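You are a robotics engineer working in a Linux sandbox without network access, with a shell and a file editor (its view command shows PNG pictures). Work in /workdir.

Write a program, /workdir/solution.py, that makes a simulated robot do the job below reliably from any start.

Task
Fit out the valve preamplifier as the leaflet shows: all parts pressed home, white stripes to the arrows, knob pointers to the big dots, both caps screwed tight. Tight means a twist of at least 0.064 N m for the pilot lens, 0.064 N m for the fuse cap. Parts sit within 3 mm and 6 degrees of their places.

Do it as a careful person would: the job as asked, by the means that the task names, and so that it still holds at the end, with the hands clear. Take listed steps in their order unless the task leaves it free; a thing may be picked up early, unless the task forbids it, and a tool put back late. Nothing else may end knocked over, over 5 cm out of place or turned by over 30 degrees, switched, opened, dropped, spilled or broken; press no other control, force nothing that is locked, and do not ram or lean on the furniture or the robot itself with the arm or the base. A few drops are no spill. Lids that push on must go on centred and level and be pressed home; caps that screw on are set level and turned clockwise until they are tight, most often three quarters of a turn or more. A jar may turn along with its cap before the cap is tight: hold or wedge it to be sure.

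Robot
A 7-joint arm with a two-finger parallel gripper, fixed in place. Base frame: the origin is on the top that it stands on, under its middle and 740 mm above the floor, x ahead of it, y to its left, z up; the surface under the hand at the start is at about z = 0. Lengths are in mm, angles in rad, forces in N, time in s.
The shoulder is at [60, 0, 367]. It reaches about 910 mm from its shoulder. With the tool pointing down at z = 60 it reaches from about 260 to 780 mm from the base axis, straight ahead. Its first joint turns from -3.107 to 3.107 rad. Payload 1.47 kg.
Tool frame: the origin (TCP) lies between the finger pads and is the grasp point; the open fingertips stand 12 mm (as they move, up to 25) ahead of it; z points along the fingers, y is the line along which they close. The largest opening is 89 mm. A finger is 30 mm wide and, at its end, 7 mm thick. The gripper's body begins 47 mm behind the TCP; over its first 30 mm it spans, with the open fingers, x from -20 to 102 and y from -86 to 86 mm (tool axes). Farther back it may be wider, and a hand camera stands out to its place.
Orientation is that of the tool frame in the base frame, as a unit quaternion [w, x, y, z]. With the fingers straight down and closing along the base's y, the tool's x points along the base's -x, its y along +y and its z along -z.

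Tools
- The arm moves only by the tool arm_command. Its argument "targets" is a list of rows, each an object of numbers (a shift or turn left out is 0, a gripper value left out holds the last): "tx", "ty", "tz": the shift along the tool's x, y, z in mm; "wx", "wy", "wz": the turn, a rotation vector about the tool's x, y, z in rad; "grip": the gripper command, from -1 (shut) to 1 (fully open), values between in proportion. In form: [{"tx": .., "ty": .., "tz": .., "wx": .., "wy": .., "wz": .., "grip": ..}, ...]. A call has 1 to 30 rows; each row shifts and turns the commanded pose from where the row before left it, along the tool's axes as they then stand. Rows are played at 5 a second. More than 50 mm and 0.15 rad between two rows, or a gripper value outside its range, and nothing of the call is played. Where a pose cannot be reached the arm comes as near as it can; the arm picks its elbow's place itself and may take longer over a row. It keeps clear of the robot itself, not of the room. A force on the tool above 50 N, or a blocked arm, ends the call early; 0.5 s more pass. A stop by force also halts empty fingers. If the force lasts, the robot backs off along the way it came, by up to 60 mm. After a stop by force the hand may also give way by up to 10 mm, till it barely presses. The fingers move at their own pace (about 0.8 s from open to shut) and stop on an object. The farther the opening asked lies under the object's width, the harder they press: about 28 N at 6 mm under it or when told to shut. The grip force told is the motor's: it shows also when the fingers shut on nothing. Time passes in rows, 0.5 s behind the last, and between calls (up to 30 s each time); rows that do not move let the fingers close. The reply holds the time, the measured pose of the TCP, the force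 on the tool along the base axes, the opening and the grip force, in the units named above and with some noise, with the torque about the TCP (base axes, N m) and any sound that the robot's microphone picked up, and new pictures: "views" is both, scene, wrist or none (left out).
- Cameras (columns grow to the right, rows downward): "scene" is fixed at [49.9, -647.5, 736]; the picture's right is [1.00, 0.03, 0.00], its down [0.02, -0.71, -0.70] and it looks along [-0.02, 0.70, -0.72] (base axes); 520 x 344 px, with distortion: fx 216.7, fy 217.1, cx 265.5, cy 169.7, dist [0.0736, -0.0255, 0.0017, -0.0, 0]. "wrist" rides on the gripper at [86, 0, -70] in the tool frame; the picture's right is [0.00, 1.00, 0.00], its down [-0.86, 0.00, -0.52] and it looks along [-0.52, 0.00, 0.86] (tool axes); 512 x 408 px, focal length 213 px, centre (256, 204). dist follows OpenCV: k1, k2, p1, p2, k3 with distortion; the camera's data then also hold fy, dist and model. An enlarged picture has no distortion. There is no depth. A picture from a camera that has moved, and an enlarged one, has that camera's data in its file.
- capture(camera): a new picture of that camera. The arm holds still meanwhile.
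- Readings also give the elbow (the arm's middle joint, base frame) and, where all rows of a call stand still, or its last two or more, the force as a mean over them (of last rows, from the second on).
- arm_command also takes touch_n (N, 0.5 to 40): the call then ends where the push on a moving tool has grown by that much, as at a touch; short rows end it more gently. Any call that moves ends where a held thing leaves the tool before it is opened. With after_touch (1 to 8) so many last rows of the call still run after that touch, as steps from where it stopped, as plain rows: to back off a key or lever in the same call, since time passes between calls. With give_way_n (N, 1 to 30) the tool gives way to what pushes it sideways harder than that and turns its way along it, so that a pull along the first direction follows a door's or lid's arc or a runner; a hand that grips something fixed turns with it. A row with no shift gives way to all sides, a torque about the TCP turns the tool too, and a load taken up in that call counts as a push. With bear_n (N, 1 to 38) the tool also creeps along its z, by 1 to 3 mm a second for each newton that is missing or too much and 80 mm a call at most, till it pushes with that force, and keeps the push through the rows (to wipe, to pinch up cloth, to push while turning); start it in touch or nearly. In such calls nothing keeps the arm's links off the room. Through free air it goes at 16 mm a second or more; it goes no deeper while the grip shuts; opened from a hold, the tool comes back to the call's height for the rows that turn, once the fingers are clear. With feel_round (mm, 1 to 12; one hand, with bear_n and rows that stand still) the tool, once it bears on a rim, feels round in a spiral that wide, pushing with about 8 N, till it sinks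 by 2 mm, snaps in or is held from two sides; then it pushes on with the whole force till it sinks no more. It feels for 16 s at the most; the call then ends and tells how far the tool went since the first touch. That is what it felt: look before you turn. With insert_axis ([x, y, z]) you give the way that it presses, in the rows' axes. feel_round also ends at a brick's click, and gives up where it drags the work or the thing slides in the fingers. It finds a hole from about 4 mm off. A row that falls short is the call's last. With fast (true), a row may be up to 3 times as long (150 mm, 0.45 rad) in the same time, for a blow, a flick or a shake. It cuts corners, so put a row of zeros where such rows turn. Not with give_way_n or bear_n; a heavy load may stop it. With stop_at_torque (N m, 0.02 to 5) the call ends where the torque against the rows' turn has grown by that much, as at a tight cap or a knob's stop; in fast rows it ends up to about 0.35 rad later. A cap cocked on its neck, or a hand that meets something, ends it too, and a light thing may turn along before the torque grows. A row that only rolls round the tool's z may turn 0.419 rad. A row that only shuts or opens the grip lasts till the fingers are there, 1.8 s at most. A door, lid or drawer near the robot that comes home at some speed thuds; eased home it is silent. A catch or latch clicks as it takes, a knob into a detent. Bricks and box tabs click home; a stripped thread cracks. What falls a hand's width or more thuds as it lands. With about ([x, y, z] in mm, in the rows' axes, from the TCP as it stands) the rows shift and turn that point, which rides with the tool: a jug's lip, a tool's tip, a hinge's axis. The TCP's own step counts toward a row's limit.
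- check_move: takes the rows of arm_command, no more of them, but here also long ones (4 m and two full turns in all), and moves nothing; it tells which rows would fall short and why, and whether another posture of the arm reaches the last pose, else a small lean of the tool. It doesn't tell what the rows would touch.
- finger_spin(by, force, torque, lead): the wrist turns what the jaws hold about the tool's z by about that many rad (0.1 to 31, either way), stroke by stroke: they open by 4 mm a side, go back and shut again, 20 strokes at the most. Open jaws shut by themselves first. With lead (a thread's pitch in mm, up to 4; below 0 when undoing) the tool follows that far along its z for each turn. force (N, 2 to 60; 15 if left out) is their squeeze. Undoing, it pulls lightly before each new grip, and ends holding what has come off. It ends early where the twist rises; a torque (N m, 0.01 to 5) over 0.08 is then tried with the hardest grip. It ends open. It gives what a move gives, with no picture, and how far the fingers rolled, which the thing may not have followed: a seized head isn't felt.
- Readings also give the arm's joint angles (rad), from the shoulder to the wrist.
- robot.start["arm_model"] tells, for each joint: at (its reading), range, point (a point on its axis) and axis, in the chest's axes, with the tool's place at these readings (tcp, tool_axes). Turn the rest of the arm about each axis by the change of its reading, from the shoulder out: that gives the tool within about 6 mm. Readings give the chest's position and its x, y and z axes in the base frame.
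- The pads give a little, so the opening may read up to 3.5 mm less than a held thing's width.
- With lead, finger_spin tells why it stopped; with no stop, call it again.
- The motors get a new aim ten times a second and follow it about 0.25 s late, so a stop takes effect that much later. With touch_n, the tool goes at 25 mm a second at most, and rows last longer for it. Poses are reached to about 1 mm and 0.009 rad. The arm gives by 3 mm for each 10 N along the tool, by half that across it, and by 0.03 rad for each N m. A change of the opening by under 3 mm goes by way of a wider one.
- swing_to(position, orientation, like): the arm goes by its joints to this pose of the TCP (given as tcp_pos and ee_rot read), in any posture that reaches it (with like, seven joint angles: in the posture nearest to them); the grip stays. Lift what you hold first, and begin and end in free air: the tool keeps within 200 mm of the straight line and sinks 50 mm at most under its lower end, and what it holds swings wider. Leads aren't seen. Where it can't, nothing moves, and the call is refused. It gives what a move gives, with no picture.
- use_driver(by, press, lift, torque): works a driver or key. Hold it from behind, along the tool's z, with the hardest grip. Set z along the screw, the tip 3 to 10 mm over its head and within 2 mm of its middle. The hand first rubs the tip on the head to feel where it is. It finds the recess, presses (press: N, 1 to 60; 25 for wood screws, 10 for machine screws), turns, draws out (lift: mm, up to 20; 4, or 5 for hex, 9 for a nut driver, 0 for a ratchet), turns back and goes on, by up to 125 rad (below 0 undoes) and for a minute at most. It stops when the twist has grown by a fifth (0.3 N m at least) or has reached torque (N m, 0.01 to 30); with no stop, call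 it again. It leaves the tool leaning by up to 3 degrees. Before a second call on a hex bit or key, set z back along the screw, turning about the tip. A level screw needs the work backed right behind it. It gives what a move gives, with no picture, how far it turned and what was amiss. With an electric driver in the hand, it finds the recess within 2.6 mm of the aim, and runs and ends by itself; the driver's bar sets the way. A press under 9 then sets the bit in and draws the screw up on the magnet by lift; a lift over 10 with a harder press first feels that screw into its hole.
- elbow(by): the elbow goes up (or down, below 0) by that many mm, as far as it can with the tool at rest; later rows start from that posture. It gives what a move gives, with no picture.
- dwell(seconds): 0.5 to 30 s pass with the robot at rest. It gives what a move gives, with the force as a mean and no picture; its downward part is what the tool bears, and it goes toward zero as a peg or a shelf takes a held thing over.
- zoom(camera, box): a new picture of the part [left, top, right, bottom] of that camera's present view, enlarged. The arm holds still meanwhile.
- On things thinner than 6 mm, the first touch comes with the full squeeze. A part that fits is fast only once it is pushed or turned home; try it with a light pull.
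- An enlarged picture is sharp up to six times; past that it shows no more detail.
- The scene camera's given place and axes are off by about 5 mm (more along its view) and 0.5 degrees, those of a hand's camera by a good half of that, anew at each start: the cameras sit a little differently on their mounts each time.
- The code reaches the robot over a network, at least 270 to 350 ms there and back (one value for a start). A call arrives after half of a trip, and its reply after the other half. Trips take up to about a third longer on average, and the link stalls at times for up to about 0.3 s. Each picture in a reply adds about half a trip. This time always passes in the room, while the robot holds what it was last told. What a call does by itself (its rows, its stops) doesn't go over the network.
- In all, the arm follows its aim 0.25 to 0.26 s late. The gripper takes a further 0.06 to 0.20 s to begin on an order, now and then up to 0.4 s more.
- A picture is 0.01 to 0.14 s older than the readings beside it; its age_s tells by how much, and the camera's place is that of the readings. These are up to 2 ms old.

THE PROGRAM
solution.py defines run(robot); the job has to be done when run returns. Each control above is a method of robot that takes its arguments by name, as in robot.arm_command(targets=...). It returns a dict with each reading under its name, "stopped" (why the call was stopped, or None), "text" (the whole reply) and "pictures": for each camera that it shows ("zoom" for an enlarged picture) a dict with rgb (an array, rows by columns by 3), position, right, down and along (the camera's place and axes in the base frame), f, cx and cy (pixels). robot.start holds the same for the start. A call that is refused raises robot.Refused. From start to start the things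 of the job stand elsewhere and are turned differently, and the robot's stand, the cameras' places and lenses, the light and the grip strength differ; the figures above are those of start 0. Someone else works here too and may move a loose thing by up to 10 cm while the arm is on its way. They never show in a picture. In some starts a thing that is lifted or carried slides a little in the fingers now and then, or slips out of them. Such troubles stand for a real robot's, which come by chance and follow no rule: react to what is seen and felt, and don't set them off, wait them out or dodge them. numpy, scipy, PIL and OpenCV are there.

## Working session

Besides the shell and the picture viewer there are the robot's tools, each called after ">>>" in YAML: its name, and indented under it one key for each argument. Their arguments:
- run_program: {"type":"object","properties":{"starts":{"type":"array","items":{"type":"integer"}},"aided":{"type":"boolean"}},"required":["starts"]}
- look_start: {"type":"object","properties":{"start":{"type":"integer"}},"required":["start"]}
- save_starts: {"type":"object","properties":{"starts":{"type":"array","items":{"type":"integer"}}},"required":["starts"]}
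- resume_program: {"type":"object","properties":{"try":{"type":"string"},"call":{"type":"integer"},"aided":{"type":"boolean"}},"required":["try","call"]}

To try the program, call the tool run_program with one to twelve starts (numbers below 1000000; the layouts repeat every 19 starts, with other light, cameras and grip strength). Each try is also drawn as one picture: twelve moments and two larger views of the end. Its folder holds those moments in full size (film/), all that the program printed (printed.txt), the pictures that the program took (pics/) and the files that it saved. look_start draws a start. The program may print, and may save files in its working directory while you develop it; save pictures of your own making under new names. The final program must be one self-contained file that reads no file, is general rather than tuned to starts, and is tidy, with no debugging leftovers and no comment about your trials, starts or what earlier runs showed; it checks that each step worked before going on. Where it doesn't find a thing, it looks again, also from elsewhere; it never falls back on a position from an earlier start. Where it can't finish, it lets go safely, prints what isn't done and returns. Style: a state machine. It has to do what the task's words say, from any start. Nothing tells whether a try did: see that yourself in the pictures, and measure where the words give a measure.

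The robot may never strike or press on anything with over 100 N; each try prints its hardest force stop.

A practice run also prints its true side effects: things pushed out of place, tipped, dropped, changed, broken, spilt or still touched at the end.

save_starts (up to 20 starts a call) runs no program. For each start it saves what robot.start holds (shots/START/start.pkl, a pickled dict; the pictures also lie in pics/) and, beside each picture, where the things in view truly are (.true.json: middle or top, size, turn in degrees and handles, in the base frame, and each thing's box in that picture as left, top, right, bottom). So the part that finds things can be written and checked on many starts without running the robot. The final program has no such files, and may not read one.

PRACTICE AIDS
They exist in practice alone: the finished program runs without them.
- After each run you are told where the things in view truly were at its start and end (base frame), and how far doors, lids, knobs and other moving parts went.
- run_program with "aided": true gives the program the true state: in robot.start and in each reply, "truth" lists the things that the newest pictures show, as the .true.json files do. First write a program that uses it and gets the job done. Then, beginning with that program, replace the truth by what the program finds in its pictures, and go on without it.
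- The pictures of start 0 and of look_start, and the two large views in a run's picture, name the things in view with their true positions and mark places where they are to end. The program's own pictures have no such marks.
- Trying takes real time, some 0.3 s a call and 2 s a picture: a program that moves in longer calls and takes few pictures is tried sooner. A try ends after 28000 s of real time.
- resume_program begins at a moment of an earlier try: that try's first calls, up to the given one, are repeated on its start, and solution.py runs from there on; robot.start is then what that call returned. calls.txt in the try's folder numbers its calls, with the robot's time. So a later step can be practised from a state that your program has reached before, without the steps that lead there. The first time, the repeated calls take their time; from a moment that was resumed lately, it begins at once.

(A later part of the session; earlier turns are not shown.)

```bash
cd /workdir; cat src/35_finding.py src/45_workplace.py
```

```text
# ------------------------------------------------------------- finding parts

TINT_LOW, TINT_STEP, TINT_COUNT = vec(-1.2, -1.5, -2.8), vec(0.025, 0.025, 0.2), (140, 110, 22)


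@lru_cache(None)
def paint_table():
    """For each tint: how like each paint it is, and last, how like the bench or the blocks."""
    tints = np.float32(TINT_LOW + TINT_STEP * np.indices(TINT_COUNT).reshape(3, -1, 1).transpose(1, 2, 0))
    strange = strangeness(tints)
    layers = [likeness(tints, paint) * (1 if paint in MIRRORS else strange) for paint in PAINTS]
    return np.array([(127 * layer[:, 0]).astype(np.int8) for layer in layers + [np.maximum(1 - strange, likeness(tints, "wood"))]])


class Clues:
    """A picture's edges and tints, in a form against which many guesses are scored quickly."""

    def __init__(self, picture, screens):
        self.picture = picture
        columns, rows = np.meshgrid(*(np.linspace(0, size - 1, int(size) // 3) for size in picture.size))
        depths = first_entry(picture.camera.p, np.stack([columns, rows, 1 + 0 * rows], -1) @ np.linalg.inv(picture.matrix).T, screens)
        depths = cv2.resize(np.minimum(depths + 4, 9999).astype(np.int16), picture.size.astype(int), interpolation=cv2.INTER_NEAREST)
        free, steps = picture.free(), np.round((picture.tints() - TINT_LOW) / TINT_STEP).astype(np.int32)
        self.tints = np.ravel_multi_index(cv2.split(steps), TINT_COUNT, "clip").astype(np.int32).ravel()
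        self.cosine, self.sine = ((127 * layer).astype(np.int8).ravel() for layer in cv2.split(picture.edges(1.7)))
        self.depths = (depths * free).astype(np.int16).ravel()

    def foreign(self):
        """Near 1 where the picture shows neither the bench nor a block."""
        return 1 - paint_table()[-1][self.tints].reshape(self.picture.rgb.shape[:2]) / np.float32(127)

    def tally(self, shape, feet, axes, count, totals):
        """Adds for each guess how well its edges, its halo and each of its paints agree, and how much of each shows."""
        picture, camera, middles = self.picture, self.picture.camera, feet + axes * shape.height / 2
        chosen = np.flatnonzero(picture.inside(picture.project(middles), -10))
        if not len(chosen):
            return
        sights = camera.p - middles[chosen]
        views = 100 * np.round(angle_between(sights, axes[chosen]) / 0.12) + np.round(np.log(norm(sights)) / 0.5)
        lens = np.array([[1, 0, 0.5], [0, 1, 0.5], [0, 0, 1]]) @ picture.matrix
        across = unit(np.cross(axes[chosen], sights))
        frames = np.float32(np.stack([np.cross(across, axes[chosen]), across, axes[chosen], feet[chosen] - camera.p]) @ lens.T)
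        width, height = picture.size.astype(np.int32)
        for view in np.unique(views):
            stencil, shown = shape.stencil(0.12 * (view // 100), np.exp(0.5 * (view % 100)), count)
            layers = np.repeat([-1] + [list(PAINTS).index(shape.paints[k][2]) for k in shown], count // 6)
            starts = np.r_[0, count + np.arange(len(shown) + 1) * (count // 6)]
            sizes, group = np.diff(starts, append=count + len(layers)), np.flatnonzero(views == view)
            for some in np.array_split(group, len(group) // 1500 + 1):
                u, v, depth = frames[:, some].T @ stencil
                u, v = u / depth, v / depth
                du, dv = u[:, :count] - u[:, count:2 * count], v[:, :count] - v[:, count:2 * count]
                index = np.clip(v[:, count:], 0, height - 1).astype(np.int32) * width + np.clip(u[:, count:], 0, width - 1).astype(np.int32)
                rim, seen = index[:, :count], np.float32(depth[:, count:] < self.depths[index])
                agree = (self.cosine[rim] * (dv * dv - du * du) - self.sine[rim] * (2 * du * dv)) / (du * du + dv * dv + 1e-9)
                values = np.c_[agree, paint_table()[layers, self.tints[index[:, count:]]]] * seen / 127
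                sums = np.add.reduceat(np.stack([values, seen], 1), starts, 2) / sizes
                totals[np.ix_(chosen[some], (0, 1), [0, 1] + [k + 2 for k in shown])] += sums * sums[:, 1:, :1]


def agreements(shape, feet, axes, clues, count=36):
    totals = np.zeros((len(feet), 2, 2 + len(shape.paints)), np.float32)
    for one in clues:
        one.tally(shape, feet, axes, count, totals)
    return np.maximum(totals[:, 0], 0) / (totals[:, 1] + 1e-3), totals[:, 1] / (totals[:, 1] + 0.25)


def merits(shape, feet, axes, clues, count=36):
    """How well the pictures bear out these guesses, from 0 to 1."""
    values, seen = agreements(shape, feet, axes, clues, count)
    paints = np.exp((np.sum(seen[:, 2:] * np.log(values[:, 2:] + 0.03), 1) - 0.2) / (seen[:, 2:].sum(1) + 0.1))
    return seen[:, 0] * values[:, 0] * (0.6 + 0.4 * values[:, 1]) * paints ** 0.5


@dataclass(eq=False)
class Part:
    """A part; where it has a stripe or a pointer and that was seen, its x axis points to it."""
    kind: str
    pose: Pose
    merit: float = 0.0
    marked: bool = False
    sure: bool = False
    fallen: bool = False
    moves: int = 0

    @property
    def shape(self):
        return SHAPES[self.kind]

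    @property
    def axis(self):
        return self.pose.R[:, 2]

    @property
    def middle(self):
        return self.pose.out(Z * self.shape.height / 2)

    @property
    def stands(self):
        return self.axis[2] > 0.99

    @property
    def sink(self):
        return 0.0 if self.stands else self.shape.sink

    @property
    def solid(self):
        return Cylinder(self.shape.radius, 0, self.shape.height, self.pose)

    def enters(self, other):
        spine = self.pose.out(np.outer(np.linspace(*self.shape.outline[[0, -1], 1] + vec(3, -3), 9), Z))
        return np.sort(other.solid.distance(spine))[1] < 0.3 * self.shape.radius

    def clashes(self, other):
        return norm(self.pose.p - other.pose.p) < 220 and (self.enters(other) or other.enters(self))

    def turned(self, angle):
        return replace(self, pose=self.pose @ upright(0 * Z, angle))


def polish(part, clues, steps):
    """Moves a guess uphill. One that does not stand may also lean and rise."""
    shape, middle, axis = part.shape, part.middle, part.axis
    sways = [0.0] if abs(axis[2]) > 0.999 else [-1.0, 0, 1]
    moves = np.array(list(product([-1.0, 0, 1], [-1.0, 0, 1], sways, sways, sways)))
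    for step in steps:
        axes = unit(axis + moves[:, 3:] @ axes_from(axis, Z)[:, :2].T * 2 * step / shape.height)
        middles = middle + step * moves[:, :3]
        scores = merits(shape, middles - axes * shape.height / 2, axes, clues, 72)
        middle, axis = middles[scores.argmax()], axes[scores.argmax()]
    return Part(part.kind, Pose(middle - axis * shape.height / 2, axes_from(axis, X)), scores.max())


def best_guesses(kind, lots, clues, count):
    """The best of many lots of feet and axes, each at a place of its own."""
    shape, hopeful = SHAPES[kind], []
    for feet, axes in lots:
        scores = merits(shape, feet, axes, clues)
        hopeful.append([column[scores > 0.03] for column in (feet, axes, scores)])
    feet, axes, scores = map(np.concatenate, zip(*hopeful))
    middles, found = feet + axes * shape.height / 2, []
    while len(found) < count and scores.any():
        best = scores.argmax()
        found.append(polish(Part(kind, Pose(feet[best], axes_from(axes[best], X))), clues, (1.5, 1.5, 0.75)))
        scores[(norm(middles - middles[best]) < 0.8 * shape.radius + 6) & (axes @ axes[best] > 0.5)] = 0
    return found


def refine(part, pictures, screens, reaches=(2.5, 1.5, 0.8, 0.5)):
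    """Fits a part to close pictures; gives it anew, and the share of its edges that were met."""
    slack = vec(4, 4, 0.3, 0.003, 0.003, 0) if abs(part.axis[2]) > 0.999 else vec(4, 4, 3, 0.1, 0.1, 0.1)
    pose, share = fit(part.shape.edges, part.pose, pictures, slack, reaches, screens)
    return replace(part, pose=pose), share


def mark_evidence(part, picture, screens, angles):
    """For each angle round a part: how much a picture shows a white line there, and how well it could."""
    part = replace(part, pose=fit(part.shape.edges, part.pose, [picture], vec(1, 1, 1, 0.002, 0.002, 0), (1, 0.6, 0.4), screens)[0])
    start, end, width = part.shape.mark
    radius, height = np.linspace(start, end, 12).T
    ways = level(angles[:, None, None] + np.outer(width / radius, (-0.85, -0.25, 0, 0.25, 0.85)))
    points = part.pose.out(radius[:, None, None] * ways + height[:, None, None] * Z)
    across, up = unit(np.subtract(end, start))
    normals, eye = (up * level(angles) - across * Z) @ part.pose.R.T, picture.camera.p
    pixels = picture.project(points)
    white = pick(picture.tones(max(0.1 * width * picture.scale(part.middle), 0.5)).min(-1), pixels)
    shown = (pick(picture.free(), pixels).min(-1) > 0.99) & ~hidden(points[:, :, 2], eye, screens)
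    contrast = np.where(shown, white[..., 1:4].min(-1) - np.maximum(white[..., 0], white[..., 4]), np.nan)
    contrast = np.take_along_axis(np.sort(contrast, 1), (0.3 * shown.sum(1)).astype(int)[:, None], 1)[:, 0]
    facing = np.sum(normals * unit(eye - points[:, 6, 2]), -1)
    dazzled = np.clip((5.55 - np.median(white[..., [0, 4]], (1, 2))) / 0.4, 0.1, 1)
    return np.nan_to_num(contrast), np.clip((facing - 0.2) / 0.4, 0, 1) * (shown.mean(1) > 0.6) * dazzled


def find_mark(part, pictures, screens):
    """The angle round a part's axis of its stripe or pointer, and how clearly that shows."""
    angles = np.arange(360) * DEG
    contrasts, weights = np.array([mark_evidence(part, picture, screens, angles) for picture in pictures]).transpose(1, 0, 2)
    score = np.sum(weights * np.sqrt(np.clip(contrasts, 0, 1)), 0) / (weights.sum(0) + 0.3)
    score = ndimage.uniform_filter1d(score, 3, mode="wrap")
    near = (score.argmax() + np.arange(-12, 13)) % 360
    return np.angle(np.sum(np.maximum(score[near] - 0.4 * score.max(), 0) * np.exp(1j * angles[near]))), score.max()


# ----------------------------------------------------------------- workplace

@dataclass(eq=False)
class Seat:
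    """A place for a part. Its foot first meets something at the height rim, and ends at the height home.

    The fingers let go of it one of so many mm short of that; if they cannot follow it home, they press it from above.
    """
    name: str
    kind: str
    place: tuple
    rim: float
    home: float
    facing: float = None
    screwed: bool = False
    shorts: tuple = (0.0,)

    @property
    def snaps(self):
        return not self.screwed and not self.shorts[0]

    def part(self, chassis):
        """Its part as it is to sit, on a chassis with this pose."""
        return Part(self.kind, chassis @ upright((*self.place, self.home), self.facing or 0.0))

    def lack_of_room(self, chassis):
        """By how many mm it is too near the robot: for its part, for the fingers round that, or for an upright hand."""
        foot, shape = chassis.out((*self.place, self.home)), SHAPES[self.kind]
        need = shape.radius + (27 if self.home + shape.height < 110 else 5)
        return max(need - BASE_PLATE.distance(foot), (NEAREST_FLIPPED - stretch(foot)) * self.screwed, 0.0)


TO_ARROW, TO_BIG_DOT = -np.pi / 2, np.pi / 2


def socket(name, kind, index):
    return Seat(name, kind, SOCKETS[index], SOCKET_TOP, 56.0, TO_ARROW)


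STEPS = [
    [socket("left power valve", "power valve", 0), socket("right power valve", "power valve", 1), socket("rectifier", "rectifier", 2)],
    [socket(f"{side} pre valve", "pre valve", 4 + k) for k, side in enumerate(("left", "middle", "right"))],
    [Seat(f"{side} shield", "shield", SOCKETS[4 + k], 133.0, 54.3) for k, side in enumerate(("left", "middle", "right"))],
    [socket("input transformer", "input transformer", 3), socket("output transformer", "output transformer", 7)],
    [Seat(f"{name} knob", f"{colour} knob", place, 70.0, 56.2, TO_BIG_DOT)
     for name, colour, place in zip(("gain", "bass", "treble", "level"), ("black", "red", "red", "black"), SHAFTS)],
    [Seat("bulb", "bulb", LAMP, 69.0, 54.5, shorts=(0.0, 10.0)), Seat("fuse", "fuse", FUSE_HOLDER, 75.0, 54.0, shorts=(8.0,))],
    [Seat("pilot lens", "lens", LAMP, 82.0, 62.3, screwed=True), Seat("fuse cap", "fuse cap", FUSE_HOLDER, 86.0, 69.9, screwed=True)],
]
SEATS = [seat for step in STEPS for seat in step]
RACK_DEPTH = RACK_TOP - 13.5


class Workplace:
    """What is known of the bench and of the things on it."""

    def __init__(self):
        self.chassis = self.rack = self.stand = self.leaflet = self.chart = self.bare = self.bench = None
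        self.guesses, self.fitted, self.in_hand, self.chassis_home = [], [], None, None

    def open_seats(self):
        return [seat for seat in SEATS if seat not in self.fitted]

    def fitted_part(self, seat):
        return seat.part(self.chassis.pose)

    def fitted_solids(self, chassis):
        return [seat.part(chassis).solid for seat in self.fitted]

    def lack_of_room(self, chassis):
        return max(seat.lack_of_room(chassis) for seat in self.open_seats())

    def missing(self, kind):
        return sum(seat.kind == kind and seat not in self.fitted for seat in SEATS) - (kind == self.in_hand)

    def loose(self):
        """The likeliest guesses that agree with one another and with the number of parts."""
        chosen = []
        for part in sorted(self.guesses, key=lambda part: (part.sure, part.merit), reverse=True):
            if sum(other.kind == part.kind for other in chosen) < self.missing(part.kind) and \
                    not any(map(part.clashes, chosen)):
                chosen.append(part)
        return chosen

    def forget(self, part):
        """Drops a guess and its rivals."""
        self.guesses = [other for other in self.guesses if not other.clashes(part)]

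    def note(self, part):
        """Puts a part that was seen from close by, or put down, in the place of its rivals."""
        self.forget(part)
        self.guesses.append(part)

    def unfitted(self, guesses):
        return [guess for guess in guesses if not any(guess.clashes(self.fitted_part(seat)) for seat in self.fitted)]

    def furniture(self):
        fixtures = [solid for fixture in (self.chassis, self.rack, self.stand) if fixture for solid in fixture.solids]
        return ROBOT_SOLIDS + fixtures + (leaflet_solids(self.leaflet) if self.leaflet else [])

    def on_bench(self, points, margin):
        return self.chart.at(ndimage.distance_transform_edt(self.bench) * self.chart.cell, points) > margin

    def solids(self, without=()):
        if not self.chassis:
            return ROBOT_SOLIDS
        return self.furniture() + self.fitted_solids(self.chassis.pose) + [part.solid for part in self.loose() if part not in without]

    def screens(self, part):
        """What may stand between the camera and a part."""
        return [solid for solid in self.solids([part]) if solid.distance(part.middle) > 0.0]

    def take_stock(self, pictures):
        """Finds the furniture round the chassis, and the bare bench."""
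        chart, screens = Chart(self.chassis.pose.p, 720, 4.0), self.chassis.solids[:2]
        self.chart, self.bare = chart, chart.mean(pictures, lambda picture: 1 - strangeness(picture.tints()), 0)
        self.bench = ndimage.binary_closing(ndimage.binary_opening(self.bare > 0.6, iterations=2), np.ones((3, 3)), 30)
        from_chassis = screens[0].distance(chart.points)
        self.rack = find_block(RACK_MARKS, pictures, chart, from_chassis > 50, screens)
        from_rack = self.rack.solids[0].distance(chart.points) if self.rack else np.inf
        self.stand = find_block(STAND_MARKS, pictures, chart, (from_chassis > 10) & (from_rack > 10), screens)
        self.leaflet = find_leaflet(pictures, chart, self.bare, (from_chassis > 40) & (from_rack > 20))

    def block_for(self, kind):
        return self.rack if SHAPES[kind].has_pins else self.stand if kind == "fuse" else None

    def holes(self, kind):
        """Where the foot of such a part is when it stands in one of the blocks."""
        block = self.block_for(kind)
        places = [(*place, RACK_DEPTH) for place in RACK_HOLES] if block is self.rack else STAND_HOLES
        return block.pose.out(places) if block else np.zeros((0, 3))

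    def search(self, pictures, kinds, middle, radius, fallen=False, count=5):
        """Guesses for these kinds of part within a circle. One that has fallen may rest anywhere, any way up."""
        chart, screens = Chart(middle, radius + 60, 3.0), [solid for solid in self.furniture() if solid.bound > 50]
        pictures = [picture.reduced(middle, 1.3) if radius < 100 else picture for picture in pictures]
        clues = {picture: Clues(picture, screens) for picture in pictures}
        filled = lru_cache(None)(lambda z: chart.mean(pictures, lambda picture: clues[picture].foreign(), z))
        ground = Relief(self.furniture(), middle, radius + 60, 3.0, (0,))
        places = chart.points[norm((chart.points - middle)[..., :2]) < radius]
        places = places[(ground.height(places) < (115 if fallen else 21)) & (stretch(places) < 900)]
        places = places[(self.chart.at(self.bench, places) > 0.5) | (ground.height(places) > 0)]
        found, lots = [], np.array_split(places, len(places) // 6000 + 1)
        for kind in kinds:
            shape, holes = SHAPES[kind], self.holes(kind)
            holes = holes[norm((holes - middle)[:, :2]) < radius]
            found += best_guesses(kind, [(holes, np.tile(Z, (len(holes), 1)))], clues.values(), count)
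            for axes in [[Z]] * (fallen or kind != "fuse") + [[-Z]] * fallen + [level(SIDES)] * (fallen or shape.has_pins):
                rests = (resting(shape, lot, np.array(axes), ground, lambda points, z: chart.at(filled(z), points)) for lot in lots)
                found += best_guesses(kind, rests, clues.values(), count)
        return self.unfitted(found)


def resting(shape, places, ways, ground, filled):
    """Feet and axes of a part that rests at these places, its axis these ways, where the pictures show something."""
    axes, middles = np.repeat(ways, len(places), 0), np.tile(places, (len(ways), 1))
    floors = np.max([ground.height(middles + end * shape.height * axes) for end in (-0.25, 0, 0.25)], 0)
    rise = shape.radius if abs(ways[0, 2]) < 0.5 else shape.height / 2
    feet, raised = middles + np.outer(floors + rise, Z) - axes * shape.height / 2, floors > RACK_TOP
    for start, end, paint in shape.paints:
        if paint not in MIRRORS:
            along = (start[1] + end[1]) / 2
            kept = raised | (filled(feet + axes * along, 10 * round((rise + ways[0, 2] * (along - shape.height / 2)) / 10)) > 0.4)
            feet, axes, raised = feet[kept], axes[kept], raised[kept]
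    return feet, axes
```

```bash
cd /workdir; cat src/50_grips.py src/55_pushes.py
```

```text
# ------------------------------------------------------------ choosing a grip

MARGINS, MARGIN_COSTS = (2, 4, 8, 14), (1.0, 0.35, 0.1, 0.0)
TAKE_GAPS, RELEASE_GAP = (7.0, 3.5), 3.5


@dataclass
class Grips:
    """Ways to hold a part at one width: the tool's places p and axes R in the part's frame, and how poor each hold is."""
    width: float
    p: np.ndarray
    R: np.ndarray
    cost: np.ndarray

    def some(self, which):
        return Grips(self.width, self.p[which], self.R[which], self.cost[which])

    def around(self, pose, sides):
        """The tool's places and axes for each grip from each of these sides of a part."""
        axes = pose.R @ turn(np.outer(sides, Z))
        return pose.p + np.einsum("sij,gj->gsi", axes, self.p), axes @ self.R[:, None]


def contact_length(waist, tool):
    """Over how many mm the pads lie on this waist; their rims count less."""
    radius, low, high = waist
    x, _, z = tool.into(np.outer(np.arange(low + 0.5, high), Z)).T
    depth = fingertip(2 * radius) - z
    return np.sum(np.clip(np.min([16 - np.abs(x), depth, 39 - depth], 0) / min(radius, 5), 0, 1))


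def fingertip_places(shape, waist, axes):
    """Where the middle of the fingertips may be: near the waist or, as a small part lies low, with one corner just off the ground."""
    radius, low, high = waist
    heights = np.linspace(low, high, min(int((high - low) / 2), 6) + 1)
    places = [Z * height + axes[:, 2] * depth for height, depth in product(heights, (-10, -6, -3, 0, 3, 6, 10, 15))]
    ahead = np.sign(axes[0].round(2))
    corner = X * ahead[2] * (radius - 1.8 + shape.sink) - axes[:, 0] * 16 * ahead[0] * ahead[2]
    return places + [corner + Z * height for height in np.arange(low - 8, high + 9, 2) if ahead[2] and shape.height < 40]


@lru_cache(None)
def grips_of(shape, waist):
    radius, skin, found = waist[0], shape.skin(), {}
    for slant in np.arange(-165, 181, 15) * DEG:
        axes = turn(Y * slant) @ STRAIGHT_DOWN
        for place in fingertip_places(shape, waist, axes):
            tool = Pose(place - axes[:, 2] * fingertip(2 * radius), axes)
            contact, points = contact_length(waist, tool), tool.into(skin)
            wide = points[np.abs(points[:, 1]) > radius + 0.5]
            if contact > min(0.5 * radius, 3) and min(solid.distance(points).min() for solid in HAND_BODY) > 4 and \
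                    all(np.all(solid.distance(wide) > 2) for solid in finger_solids(2 * radius)):
                found[(slant, *np.round(tool.p / 2))] = tool.p, tool.R, contact, abs(slant)
    p, R, contacts, slants = map(np.array, zip(*found.values()))
    loose = np.maximum(1 - contacts / min(26, contacts[slants == slants.min()].max()), 0)
    return Grips(2 * radius, p, R, 3 * loose ** 2 + 0.5 * slants + 0.3 * shape.waists.index(waist))


def way_out(R):
    """The steepest way along which the open pads slide off what is between them."""
    return unit(square_to(R[..., 1], Z))


def crampedness(room):
    return np.where(room > 0, np.interp(room, MARGINS, MARGIN_COSTS), np.inf)


def sides_of(pose):
    """Angles round a part, of which one points straight up if it lies."""
    return SIDES + heading_of(pose.R[2])


def cheapest(costs, count):
    """The flat indices of the lowest finite costs."""
    return np.argsort(costs, None)[:min(np.isfinite(costs).sum(), count)]


@dataclass
class Target:
    """Where a part is to be put: its pose when it is let go, and how much higher its foot first meets something."""
    pose: Pose
    depth: float = 0.0
    cost: float = 0.0
    fixture: Fixture = None
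    seat: Seat = None
    short: float = 0.0

    @property
    def snaps(self):
        return self.seat is not None and self.seat.snaps and not self.short

    @property
    def keyed(self):
        return self.seat is not None and self.seat.facing is not None

    @property
    def screwed(self):
        return self.seat is not None and self.seat.screwed


@dataclass
class Plan:
    """The tool's poses for taking and putting a part, the part's pose in the end, its width, and the gap with which the fingers come."""
    take: Pose
    put: Pose
    goal: Pose
    width: float
    gap: float
    target: Target
    cost: float

    @property
    def opening(self):
        return self.width + 2 * self.gap

    @property
    def rest(self):
        """The part's pose after it is let go: from a small tilt it falls upright."""
        return upright(self.goal.p * vec(1, 1, 0)) if 0.7 < self.goal.R[2, 2] < 0.97 else self.goal


def best_first(plans):
    return list(islice(unlike(sorted(plans, key=lambda plan: plan.cost), lambda plan: [plan.take, plan.put]), 8))


class Planner:
    """Chooses how to hold a part, and where to put it down if it cannot go to its seat in one move."""

    def __init__(self, place, part, solids=None):
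        self.place, self.part, self.solids = place, part, solids or place.solids([part])

    def relief(self, pose):
        return Relief(self.solids, pose.p, 380, 1.0, MARGINS, 1.5)

    def costs(self, grips, pose, sides, gap, strain_of=strain):
        """How awkward and how cramped each grip is from each side; infinite where it cannot be taken."""
        (p, R), relief = grips.around(pose, sides), self.relief(pose)
        costs, hand = strain_of(p, R), hand_points(round(grips.width), round(grips.width + 2 * gap))
        for points, out, weight in ((hand[::9], 0, 0.01), (hand, 0, 0.7), (hand, 30, 0.3)):
            left = np.isfinite(costs)
            costs[left] += weight * crampedness(relief.clearance(points, p[left] + out * way_out(R[left]), R[left]))
        return costs

    def put_costs(self, grips, target, sides):
        costs = self.costs(grips, target.pose, sides, RELEASE_GAP, strain_with_flip) + target.cost
        if target.screwed:
            costs += 0.5 * np.abs(wrist_parts(*grips.around(target.pose, sides))[0] - 4)
            relief, hand, spun = self.relief(target.pose), hand_points(round(grips.width + 9)), wrist_axes(0.0, SIDES, 0 * Z)
            for k, (p, R) in enumerate(zip(grips.p, grips.R)):
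                costs[k] += crampedness(R[2, 2] < -0.997 and relief.clearance(hand, np.tile(target.pose.out(p - 4 * Z), (36, 1)), spun).min())
        return costs

    def onward(self, grips, takes, gaps, sides, targets):
        """The best plans that begin with these grips, given what it costs to take each from each side."""
        found = []
        for target in targets:
            put_sides = sides if target.keyed else sides_of(target.pose)
            puts = self.put_costs(grips, target, put_sides)
            ends = np.indices(takes.shape)[1] if target.keyed else np.repeat(puts.argmin(1)[:, None], len(sides), 1)
            costs = takes + np.take_along_axis(puts, ends, 1)
            for k, side in zip(*np.unravel_index(cheapest(costs, 60), costs.shape)):
                take, put = (pose @ upright(0 * Z, angle) @ Pose(grips.p[k], grips.R[k])
                             for pose, angle in ((self.part.pose, sides[side]), (target.pose, put_sides[ends[k, side]])))
                found.append(Plan(take, put, put @ take.inverse() @ self.part.pose, grips.width, gaps[k, side], target, costs[k, side]))
        return found

    @cached_property
    def takes(self):
        """For each waist, the grips that can be taken best, with their costs and gaps from each side."""
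        found, pose = [], self.part.pose.shifted(Z * self.part.sink)
        for waist in self.part.shape.waists:
            grips = grips_of(self.part.shape, waist)
            costs = np.array([self.costs(grips, pose, sides_of(pose), gap) + 0.4 * k for k, gap in enumerate(TAKE_GAPS)])
            gaps, costs = np.take(TAKE_GAPS, costs.argmin(0)), costs.min(0) + grips.cost[:, None]
            best = cheapest(costs.min(1), 150)
            found += [(grips.some(best), costs[best], gaps[best])] * (len(best) > 0)
        return found

    @property
    def take_cost(self):
        return min([costs.min() for _, costs, _ in self.takes], default=np.inf)

    def plans(self, targets):
        """Plans for moving the part to one of these targets, the best first."""
        return best_first(plan for takes in self.takes for plan in self.onward(*takes, sides_of(self.part.pose), targets))

    def plans_as_held(self, tool, width, targets):
        """The same for a part that the tool, at this pose, already holds."""
        grip, nothing = self.part.pose.inverse() @ tool, np.zeros((1, 1))
        return best_first(self.onward(Grips(width, grip.p[None], grip.R[None], nothing[0]), nothing, nothing, nothing[0], targets))

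    def free_spots(self, count):
        """Places on the bare bench with much room round them, in easy reach and not far from the part."""
        points = self.place.chart.points[::3, ::3].reshape(-1, 3)
        points = points[self.place.on_bench(points, 90) & (np.abs(stretch(points) - 480) < 170) & (np.abs(bearing(points)) < 2)]
        room = np.min([solid.distance(points + Z * 10) for solid in self.solids], 0)
        worth = np.minimum(room, 130) - 0.15 * np.abs(stretch(points) - 500) - 0.04 * norm(points - self.part.middle)
        spots = []
        for k in np.argsort(-worth):
            if len(spots) < count and room[k] > 45 and all(norm(points[k] - spot) > 90 for spot in spots):
                spots.append(points[k])
        return spots

    def bench_targets(self, tilt, cost, drop=0.0):
        """Ways to let go of the part over the bench: its axis so far from the upright, its lowest point so high."""
        found, skin = [], self.part.shape.skin()
        for spot in self.free_spots(2):
            for side in bearing(spot) + vec(-120, -75, 75, 120)[:4 if tilt % np.pi else 1] * DEG:
                axes = axes_from(np.cos(tilt) * Z + np.sin(tilt) * level(side), Z)
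                points = skin @ axes.T
                found.append(Target(Pose(spot - np.r_[points.mean(0)[:2], points[:, 2].min() - drop], axes), cost=cost))
        return found

    def standing_targets(self):
        """Free holes of the blocks and free spots on the bench. A squat part rights itself from a small tilt."""
        part = self.part
        holes = [hole for hole in self.place.holes(part.kind) if all(solid.distance(hole + Z * 38) > 22 for solid in self.solids)]
        holes.sort(key=lambda hole: abs(stretch(hole) - 520))
        targets = [Target(upright(hole), 13.5, 1.2, self.place.block_for(part.kind)) for hole in holes[:4]]
        if not part.stands and part.shape.height < 3 * part.shape.radius:
            targets += self.bench_targets(0.6 * np.arctan(2 * part.shape.radius / part.shape.height), 1.8, 2.0)
        return targets + (self.bench_targets(0.0, 2.0 if holes else 1.2) if part.kind != "fuse" else [])

    def lying_targets(self):
        """Ways to lay the part on the bench, each with the cost of going on from there; one on its head may also stay so for now."""
        seat = next(seat for seat in self.place.open_seats() if seat.kind == self.part.kind)
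        targets, seats = self.bench_targets(np.pi / 2, 0.5, self.part.shape.sink), seat_targets(self.place, seat) * (seat.facing is None)
        for target in targets:
            then = Planner(self.place, replace(self.part, pose=target.pose), self.solids)
            target.cost += min([plan.cost for plan in then.plans(then.standing_targets() + seats)] + [5.0])
        if self.part.axis[2] < -0.8:
            targets += self.bench_targets(115 * DEG, 4.0, 2.0) + self.bench_targets(np.pi, 5.5)
        return targets


def seat_targets(place, seat):
    home = place.fitted_part(seat).pose
    return [Target(home.shifted(Z * short), seat.rim - seat.home - short, 1.5 * k, place.chassis, seat, short) for k, short in enumerate(seat.shorts)]


def hemmed_in_later(place):
    """The loose parts that are much harder to take once the chassis has filled up to their step."""
    found = []
    for part in place.loose():
        last = max(k for k, step in enumerate(STEPS) if any(seat.kind == part.kind for seat in step))
        fitted = [place.fitted_part(seat).solid for step in STEPS[:last + 1] for seat in step]
        later = Planner(place, part, place.furniture() + fitted).take_cost
        if later > 3 and later > Planner(place, part, place.furniture()).take_cost + 1.5:
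            found.append(part)
    return found


# ------------------------------------------------------------ choosing a push

PUSH_LEANS = np.array([0 * Z] + [slant * level(side) for slant in (0.3, 0.6, 0.8) for side in np.arange(8) * np.pi / 4])
CHASSIS_LEEWAY, CHASSIS_GYRATION = (42.0, 22 * DEG), 130.0


@dataclass
class Push:
    """A push with the shut fingers: the tool's pose before they touch, its shift from there, and where the thing is to end."""
    start: Pose
    shift: np.ndarray
    outcome: Pose
    cost: float


def push_at(body, others, point, way, length, heights, outcome, cost):
    """The best ways to push a body, on the line through this point of it, with the fingertips at one of these heights."""
    hand, side = hand_points(SHUT), bearing(point)
    leans, quarters, heights = map(np.array, zip(*product(PUSH_LEANS, range(4), heights)))
    R = wrist_axes(side, heading_of(way) - side + quarters * np.pi / 2, leans)
    p = point * vec(1, 1, 0) + np.outer(heights, Z) - 150 * way - fingertip(SHUT) * R[..., 2]
    gaps = body.entry(p[:, None] + hand @ R.transpose(0, 2, 1), way)
    by_the_tips = np.isfinite(gaps.min(1)) & (hand[gaps.argmin(1), 2] > 0)
    p = p + np.outer(np.where(by_the_tips, gaps.min(1) - 5, 0), way)
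    shift, relief = way * (length + 5), Relief(others, point, 380, 1.0, MARGINS, 1.5)
    costs = np.where(by_the_tips, cost + 0.02 * heights + 0.3 * norm(leans) + 0.2 * (quarters % 2 == 0), np.inf)
    for stop in (p - 40 * R[..., 2], p, p + shift / 2, p + shift):
        costs += 0.3 * (strain(stop, R) + crampedness(relief.clearance(hand, stop, R)))
    return [Push(Pose(p[k], R[k]), shift, outcome, costs[k]) for k in cheapest(costs, 3)]


def slides_freely(place, skin, start, outcome, others):
    """Whether a thing with these points on it stays on the bench and gets no nearer to anything that it nearly touches."""
    rooms = np.array([[solid.distance(start.blend(outcome, share).out(skin)).min() for solid in others] for share in np.linspace(0, 1, 4)])
    return place.on_bench(outcome.p, 40) and np.all(rooms > np.minimum(rooms[0] - 0.5, 4))


def part_pushes(place, part):
    """Pushes that bring a part to where it can be taken, the best first."""
    others, top, found = place.solids([part]), 2 * part.middle[2], []
    heights = [height for height in (6, 13, 21, 29) if height < (max(0.3 * top, 7) if part.stands else top - 4)]
    ways = level(SIDES[::4] if part.stands else heading_of(part.axis) + np.arange(4) * np.pi / 2)
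    for way, length in product(ways, (18, 35, 60)):
        outcome = part.pose.shifted(way * length)
        if heights and slides_freely(place, part.shape.skin(), part.pose, outcome, others):
            pushes = push_at(part.solid, others, part.middle, way, length, heights, outcome, length / 200)
            then = Planner(place, replace(part, pose=outcome), others).take_cost if pushes else np.inf
            found += [replace(push, cost=push.cost + then) for push in pushes if then < np.inf]
    return sorted(found, key=lambda push: push.cost)


def chassis_pushes(place):
    """Pushes that bring the open seats farther from the robot and leave the chassis near its place, the best first."""
    def fault(pose):
        used = np.divide(place.chassis_home.gap(pose), CHASSIS_LEEWAY)
        return place.lack_of_room(pose) + 8 * np.sum(used ** 2) if used.max() < 1 else np.inf

    pose, body, found = place.chassis.pose, place.chassis.solids[0], []
    others = [solid for solid in place.solids() if norm(solid.pose.p - body.pose.p) > 0]
    beside = [solid for solid in others if solid is not BASE_PLATE and body.distance(solid.pose.p * vec(1, 1, 0) + Z) > 0]
    for mark, length in product(rectangle(165, 100, 0, 25.0), (8, 15, 24, 36)):
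        point, way = pose.out(mark[:3]), pose.R @ np.cross(Z, mark[3:])
        lever = np.cross(point - pose.p, way)[2]
        outcome = pose.nudged(length / (1 + (lever / CHASSIS_GYRATION) ** 2) * np.r_[way, Z * lever / CHASSIS_GYRATION ** 2])
        gain = fault(pose) - fault(outcome)
        if gain > 0.5 and slides_freely(place, rectangle(165, 100, 10)[:, :3], pose, outcome, beside):
            found += push_at(body, others, point, way, length, (25, 42), outcome, 0.1 * length - 0.3 * gain)
    return sorted(found, key=lambda push: push.cost)


def press_pose(place, part):
    """The tool's best pose with the shut fingers on top of a part in its seat."""
    p = np.tile(part.pose.out(Z * (part.shape.height + fingertip(SHUT))), (len(SIDES), 1))
    R, relief = wrist_axes(bearing(p[0]), SIDES, 0 * Z), Relief(place.solids(), p[0], 380, 1.0, MARGINS, 1.5)
    costs = strain_with_flip(p, R) + crampedness(relief.clearance(hand_points(SHUT), p + 2 * Z, R))
    return next((Pose(p[k], R[k]) for k in cheapest(costs, 1)), None)
```

```bash
cd /workdir; cat src/60_pilot.py; cat tmp/brief.sh; cat tmp/dbg.py
```

```text
# ---------------------------------------------------------- moving and looking

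class Trouble(Exception):
    """A move that did not go as planned."""


LEANS = np.array([0 * Z] + [0.35 * level(side) for side in np.arange(6) * np.pi / 3] + [0.7 * level(side * DEG) for side in (-130, -90, -50)])
VIEW_ROLLS = np.arange(45, 320, 27) * DEG
PLAIN, FLIPPED = vec(0, -0.335, 0, 2.169, 0, 1.307, 0), vec(0.885, 0.13, -0.96, 1.94, -3.03, -1.13, 1.07)


class Pilot:
    """Takes the hand about without touching anything, and takes the pictures."""

    def __init__(self, arm, place):
        self.arm, self.place, self.lens = arm, place, Lens()
        self.load = np.zeros((0, 3))

    @property
    def opening(self):
        """The opening for looking about: wide, unless the hand holds something."""
        return None if len(self.load) else FULL_OPENING

    def relief(self):
        return Relief(self.place.solids(), SHOULDER, 1100, 4.0, (12, 28))

    def route(self, start, goal, points, relief):
        """The lowest way up, across and down that is free; None if there is none."""
        fallback, least = None, min(joint_room(start.p, start.R).min() - 0.05, -0.1)
        for height in min(start.p[2], goal.p[2]) + vec(0, 40, 80, 130, 190, 260, 340):
            ends = [raised(end, height) for end in (start, goal)]
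            poses = [ends[0]] + arc(*ends)
            p, R = np.array([pose.p for pose in poses]), np.array([pose.R for pose in poses])
            between = [a.blend(b, 0.5) for a, b in zip(poses, poses[1:])]
            room = relief.clearance(points, np.r_[p, [pose.p for pose in between]], np.r_[R, [pose.R for pose in between]]).min()
            if room and joint_room(p, R).min() > least:
                if room == relief.margins[-1]:
                    return poses + [goal]
                fallback = fallback or poses + [goal]
        return fallback

    def hover(self, pose, points, relief):
        """The lowest pose straight above this one at which these points of the tool are well clear."""
        rises = np.arange(0, 260, 10.0)
        room = relief.clearance(points, pose.p + np.outer(rises, Z), np.tile(pose.R, (len(rises), 1, 1)))
        return pose.shifted(Z * rises[np.argmax(room > 0)])

    @property
    def is_flipped(self):
        return needs_flip(self.arm.pose.p, self.arm.pose.R) and abs(self.arm.joints[4]) > 1.9

    def straighten(self, anyway=False):
        """Brings the arm back to its plain posture, high above the bench, if it is flipped or has begun to wind itself up."""
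        arm = self.arm
        if self.is_flipped:
            self.go_through([arm.pose.shifted(Z * 80), self.flipping_pose(arm.pose)])
            self.go_through(arm.course_to(posture(PLAIN, bearing(arm.pose.p), 4.9)))
        if anyway or abs(arm.joints[2]) > 0.9 or abs(arm.joints[4]) > 1.9:
            print(" straighten", arm.reply["joint angles"], end="")  # DEBUG
            joints = posture(PLAIN, np.clip(bearing(arm.pose.p), -1.5, 1.5), np.clip(wrist_parts(arm.pose.p, arm.pose.R)[0], 2, 4.3))
            rest = arm.pose_at(joints)
            arm.follow(self.route(arm.pose, rest, self.points(), self.relief()) or [arm.pose.shifted(Z * (rest.p[2] - arm.pose.p[2]))])
            if arm.pose.p[2] > 300:
                arm.swing(joints)
            print(" ->", arm.reply["joint angles"])  # DEBUG

    def flipping_pose(self, near):
        """Where the wrist is flipped on the way to a pose near the robot, and back on the way from it."""
        return self.arm.pose_at(posture(FLIPPED, bearing(near.p)))

    def points(self, opening=None):
        """Points all over the hand and what it holds, as it is and once it has this opening."""
        return np.r_[hand_points(*{round(self.arm.width), round(opening or self.arm.width)}), self.load]

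    def go_through(self, poses, opening=None):
        arm = self.arm
        if not arm.follow([pose for pose, last in zip(poses, [arm.pose] + poses) if max(pose.gap(last)) > 1e-3] or poses, opening=opening):
            raise Trouble(f"the arm was stopped on its way: {arm.hindrance}")

    def travel(self, goal, opening=None):
        for anyway in (False, True):
            if anyway or self.is_flipped:
                self.straighten(anyway)
            if anyway and opening:
                self.arm.grip(opening)
            poses = self.route(self.arm.pose, goal, self.points(opening), self.relief())
            if poses:
                return self.go_through(poses, opening)
        raise Trouble("there is no free way for the hand")

    def go_above(self, pose, opening=None):
        """Goes to where the hand hovers over this pose, with the wrist flipped if it has to be."""
        goal = self.hover(pose, self.points(opening), self.relief())
        if not needs_flip(goal.p, goal.R):
            return self.travel(goal, opening)
        if not self.is_flipped:
            self.straighten(anyway=True)
            self.travel(self.flipping_pose(goal), opening)
            self.go_through(self.arm.course_to(posture(FLIPPED, bearing(goal.p))))
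            print(" flipped", self.arm.reply["joint angles"])  # DEBUG
        return self.go_through([goal.shifted(Z * 80), goal], opening)

    def rise(self):
        """Takes the hand straight up till it is well clear."""
        self.arm.follow([self.hover(self.arm.pose, self.points(), self.relief())], 20.0)

    def picture(self, box):
        reply = self.arm.robot.zoom(camera="wrist", box=[int(side) for side in box])
        return Picture(reply["pictures"]["zoom"], self.lens, self.arm.width)

    def picture_of(self, point, radius):
        """An enlarged picture of a ball round this point."""
        local = (self.arm.pose @ Pose(LENS_PLACE, LENS_AXES)).into(point)
        half = np.clip(213 * radius * norm(local) / local[2] ** 2, 34, 204) * vec(512 / 408, 1)
        middle = np.clip(vec(256, 204) + 213 * local[:2] / local[2], half, vec(512, 408) - half)
        return self.picture(np.r_[middle - half, middle + half].round())

    def vantage(self, point, distance, slants, worth, screens):
        """The best free pose from which the camera sees this point; worth rates the ways from the point to the camera."""
        start = self.arm.pose
        ways = np.array([np.sin(slant) * level(side) + np.cos(slant) * Z for slant in slants for side in np.arange(24) * np.pi / 12])
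        gains = worth(ways) - 5.0 * np.array([hidden(point[None], point + distance * way, screens)[0] for way in ways])
        rolls, leans = map(np.array, zip(*product(VIEW_ROLLS, LEANS)))
        R = np.tile(wrist_axes(bearing(point), rolls, leans), (len(ways), 1, 1))
        sights, gains = np.repeat(-distance * ways, len(rolls), 0), np.repeat(gains, len(rolls))
        p, local = point - sights - R @ LENS_PLACE, np.einsum("ni,nij->nj", sights, R @ LENS_AXES)
        across, down = (local[:, :2] / np.maximum(local[:, 2:], 1)).T
        effort = norm(p - start.p) / 1500 + np.abs(wrist_parts(p, R)[0] - wrist_parts(start.p, start.R)[0]) / 8
        costs = 0.3 * strain(p, R) + effort + 0.3 * (across ** 2 + (down + 0.25) ** 2) - gains
        costs[(np.abs(across) > 0.8) | (down < -0.6) | (down > -0.1)] = np.inf
        best = np.argsort(costs)[:min(np.isfinite(costs).sum(), 500)]
        relief, points = self.relief(), self.points(self.opening)
        free = [Pose(p[k], R[k]) for k in best[relief.clearance(points, p[best], R[best]) == relief.margins[-1]][:40]]
        routes = filter(None, (self.route(start, pose, points, relief) for pose in unlike(free, lambda pose: [pose])))
        return next((poses[-1] for poses in islice(routes, 3) if self.arm.can_follow(self.opening or self.arm.width, poses)), None)

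    def view(self, point, radius, distance, slants, worth, screens=()):
        """Goes to a good vantage and takes a picture there; None if there is none."""
        for farther in (1.0, 1.3, 1.0, 1.7):
            self.straighten(anyway=farther == 1.3)
            pose = self.vantage(point, distance * farther, slants, worth, screens)
            if pose:
                self.travel(pose, self.opening)
                return self.picture_of(point, radius)
        return None

    def sweep(self, rounds):
        """Pictures of the whole bench, from high up."""
        pictures = []
        for radius, roll, lean, sides in rounds:
            self.straighten()
            for side in sides:
                if self.arm.follow(arc(self.arm.pose, sweep_pose(radius, roll, lean, side))):
                    pictures += [self.picture(box) for box in ((0, 0, 256, 230), (256, 0, 512, 230))]
        return pictures


def raised(pose, height):
    """The pose lifted towards this height, as far as the arm can follow."""
    p = pose.p + np.outer(np.linspace(0, max(height - pose.p[2], 0), 10), Z)
    room = joint_room(p, np.tile(pose.R, (len(p), 1, 1))).min(0)
    return Pose(p[np.cumprod(room > min(room[0], 0) - 0.04).sum() - 1], pose.R)


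def sweep_pose(radius, roll, lean, side):
    """A pose high above the bench; its angles are in degrees."""
    return Pose(SHOULDER * vec(1, 1, 0) + radius * level(side * DEG) + 340 * Z, wrist_axes(side * DEG, roll * DEG, -Y * lean * DEG))


def posture(joints, side, roll=np.pi):
    """These joint angles, with the arm turned to this bearing and the hand rolled."""
    return joints + vec(side, 0, 0, 0, 0, 0, np.pi - roll)


def apart_from(pictures, point, side):
    """Rates ways to the camera by how much they differ from those of these pictures, and lie to this side."""
    def worth(ways):
        apart = [angle_between(ways, picture.camera.p - point) for picture in pictures]
        return np.min(apart + [np.full(len(ways), 1.3)], 0) + 3 * ways @ side
    return worth
# brief log
grep -v "^ still there\|^ seated\|^ trim\|straighten \[.*\] -> \[[^]]*\]$" $1/debug.txt | sed -E 's/straighten \[[^]]*\] -> \[[^]]*\]//; s/ +/ /g; s/\[ /[/g; s/\(.(power valve|fuse cap|black knob|red knob|pre valve|fuse|bulb|lens|shield|rectifier|input transformer|output transformer)., .([0-9.]+)., .([0-9.]+).\)/\1:\2\/\3/g; s/\.0,/,/g; s/\.0\]/]/g' | cut -c1-${2:-170}


import pickle,time,traceback
LIMIT=[5400,4000]; LOG=[]; TRUTH=[None]
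np.set_printoptions(suppress=True,legacy='1.25')
def plain(o):
    if isinstance(o,dict): return {k:plain(v) for k,v in o.items()}
    if isinstance(o,(list,tuple)): return [plain(v) for v in o]
    if isinstance(o,(Pose,Part,Picture,Lens)): return dict(plain(o.__dict__),cls=type(o).__name__)
    return o
def world_of(w):
    return dict(chassis=w.chassis.pose,rack=w.rack and w.rack.pose,stand=w.stand and w.stand.pose,leaflet=w.leaflet,guesses=list(w.guesses),bare=w.bare,bench=w.bench,fitted=[SEATS.index(s) for s in w.fitted])
def off_truth(part):
    T=[t for t in TRUTH[0] or [] if 'centre' in t and abs(max(t['size'])-max(part.shape.height,2*part.shape.radius))<2.6]
    if not T: return ''
    t=min(T,key=lambda t:norm(t['centre']-part.middle)); yaw=heading_of(part.pose.R[:,0])/DEG+(-90 if 'knob' in part.kind else 90)
    return 'TRUE%s tilt %d/%d'%((t['centre']-part.middle).round(1),t.get('tilt',-1),round(angle_between(part.axis,Z)/DEG))+(' yaw %.1f'%((t['yaw']-yaw+180)%360-180) if part.shape.mark and part.stands else '')
_out=None; _print=print
def print(*a,**k):
    global _out
    if _out is None: _out=open('debug.txt','w')
    _print(*a,file=_out,**k); _out.flush()
    if LOG:
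        with open('log.pk','ab') as f:
            while LOG: pickle.dump(plain(LOG.pop(0)),f)
class Watched:
    def __init__(s,robot): s.robot=robot; s.start=robot.start; s.Refused=robot.Refused; s.t0=time.time(); s.n=0; s.t=0; s.text=open('texts.txt','w')
    def __getattr__(s,name):
        def f(**k):
            s.n+=1
            if time.time()-s.t0>LIMIT[0] or s.t>LIMIT[1]: raise RuntimeError('watchdog')
            r=getattr(s.robot,name)(**k)
            s.t=r.get('t') or s.t
            if r.get('truth') is not None: TRUTH[0]=r['truth']
            t=r['text']; extra=[l for l in t.split('\n') if not l.startswith(('t:','tcp_pos','ee_rot','ft_force','moment','width','grip_force','joint angles','elbow','chest','mean force'))]
            s.text.write('%d %s %s %s %s %s %s | %s\n'%(s.n,name,r.get('t'),r.get('tcp_pos'),r.get('ft_force'),r.get('width'),r.get('joint angles'),' '.join(extra)[:400])); s.text.flush()
            return r
        return f
def run(robot):
    job=Job(Watched(robot))
    try: job.run()
    except Exception:
        print(traceback.format_exc()); _print(traceback.format_exc()[-300:])
    _print('fitted',len(job.place.fitted),'t',job.arm.reply['t'],'cpu %.0f'%time.process_time(),'MB',__import__('resource').getrusage(0).ru_maxrss//1024)
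```

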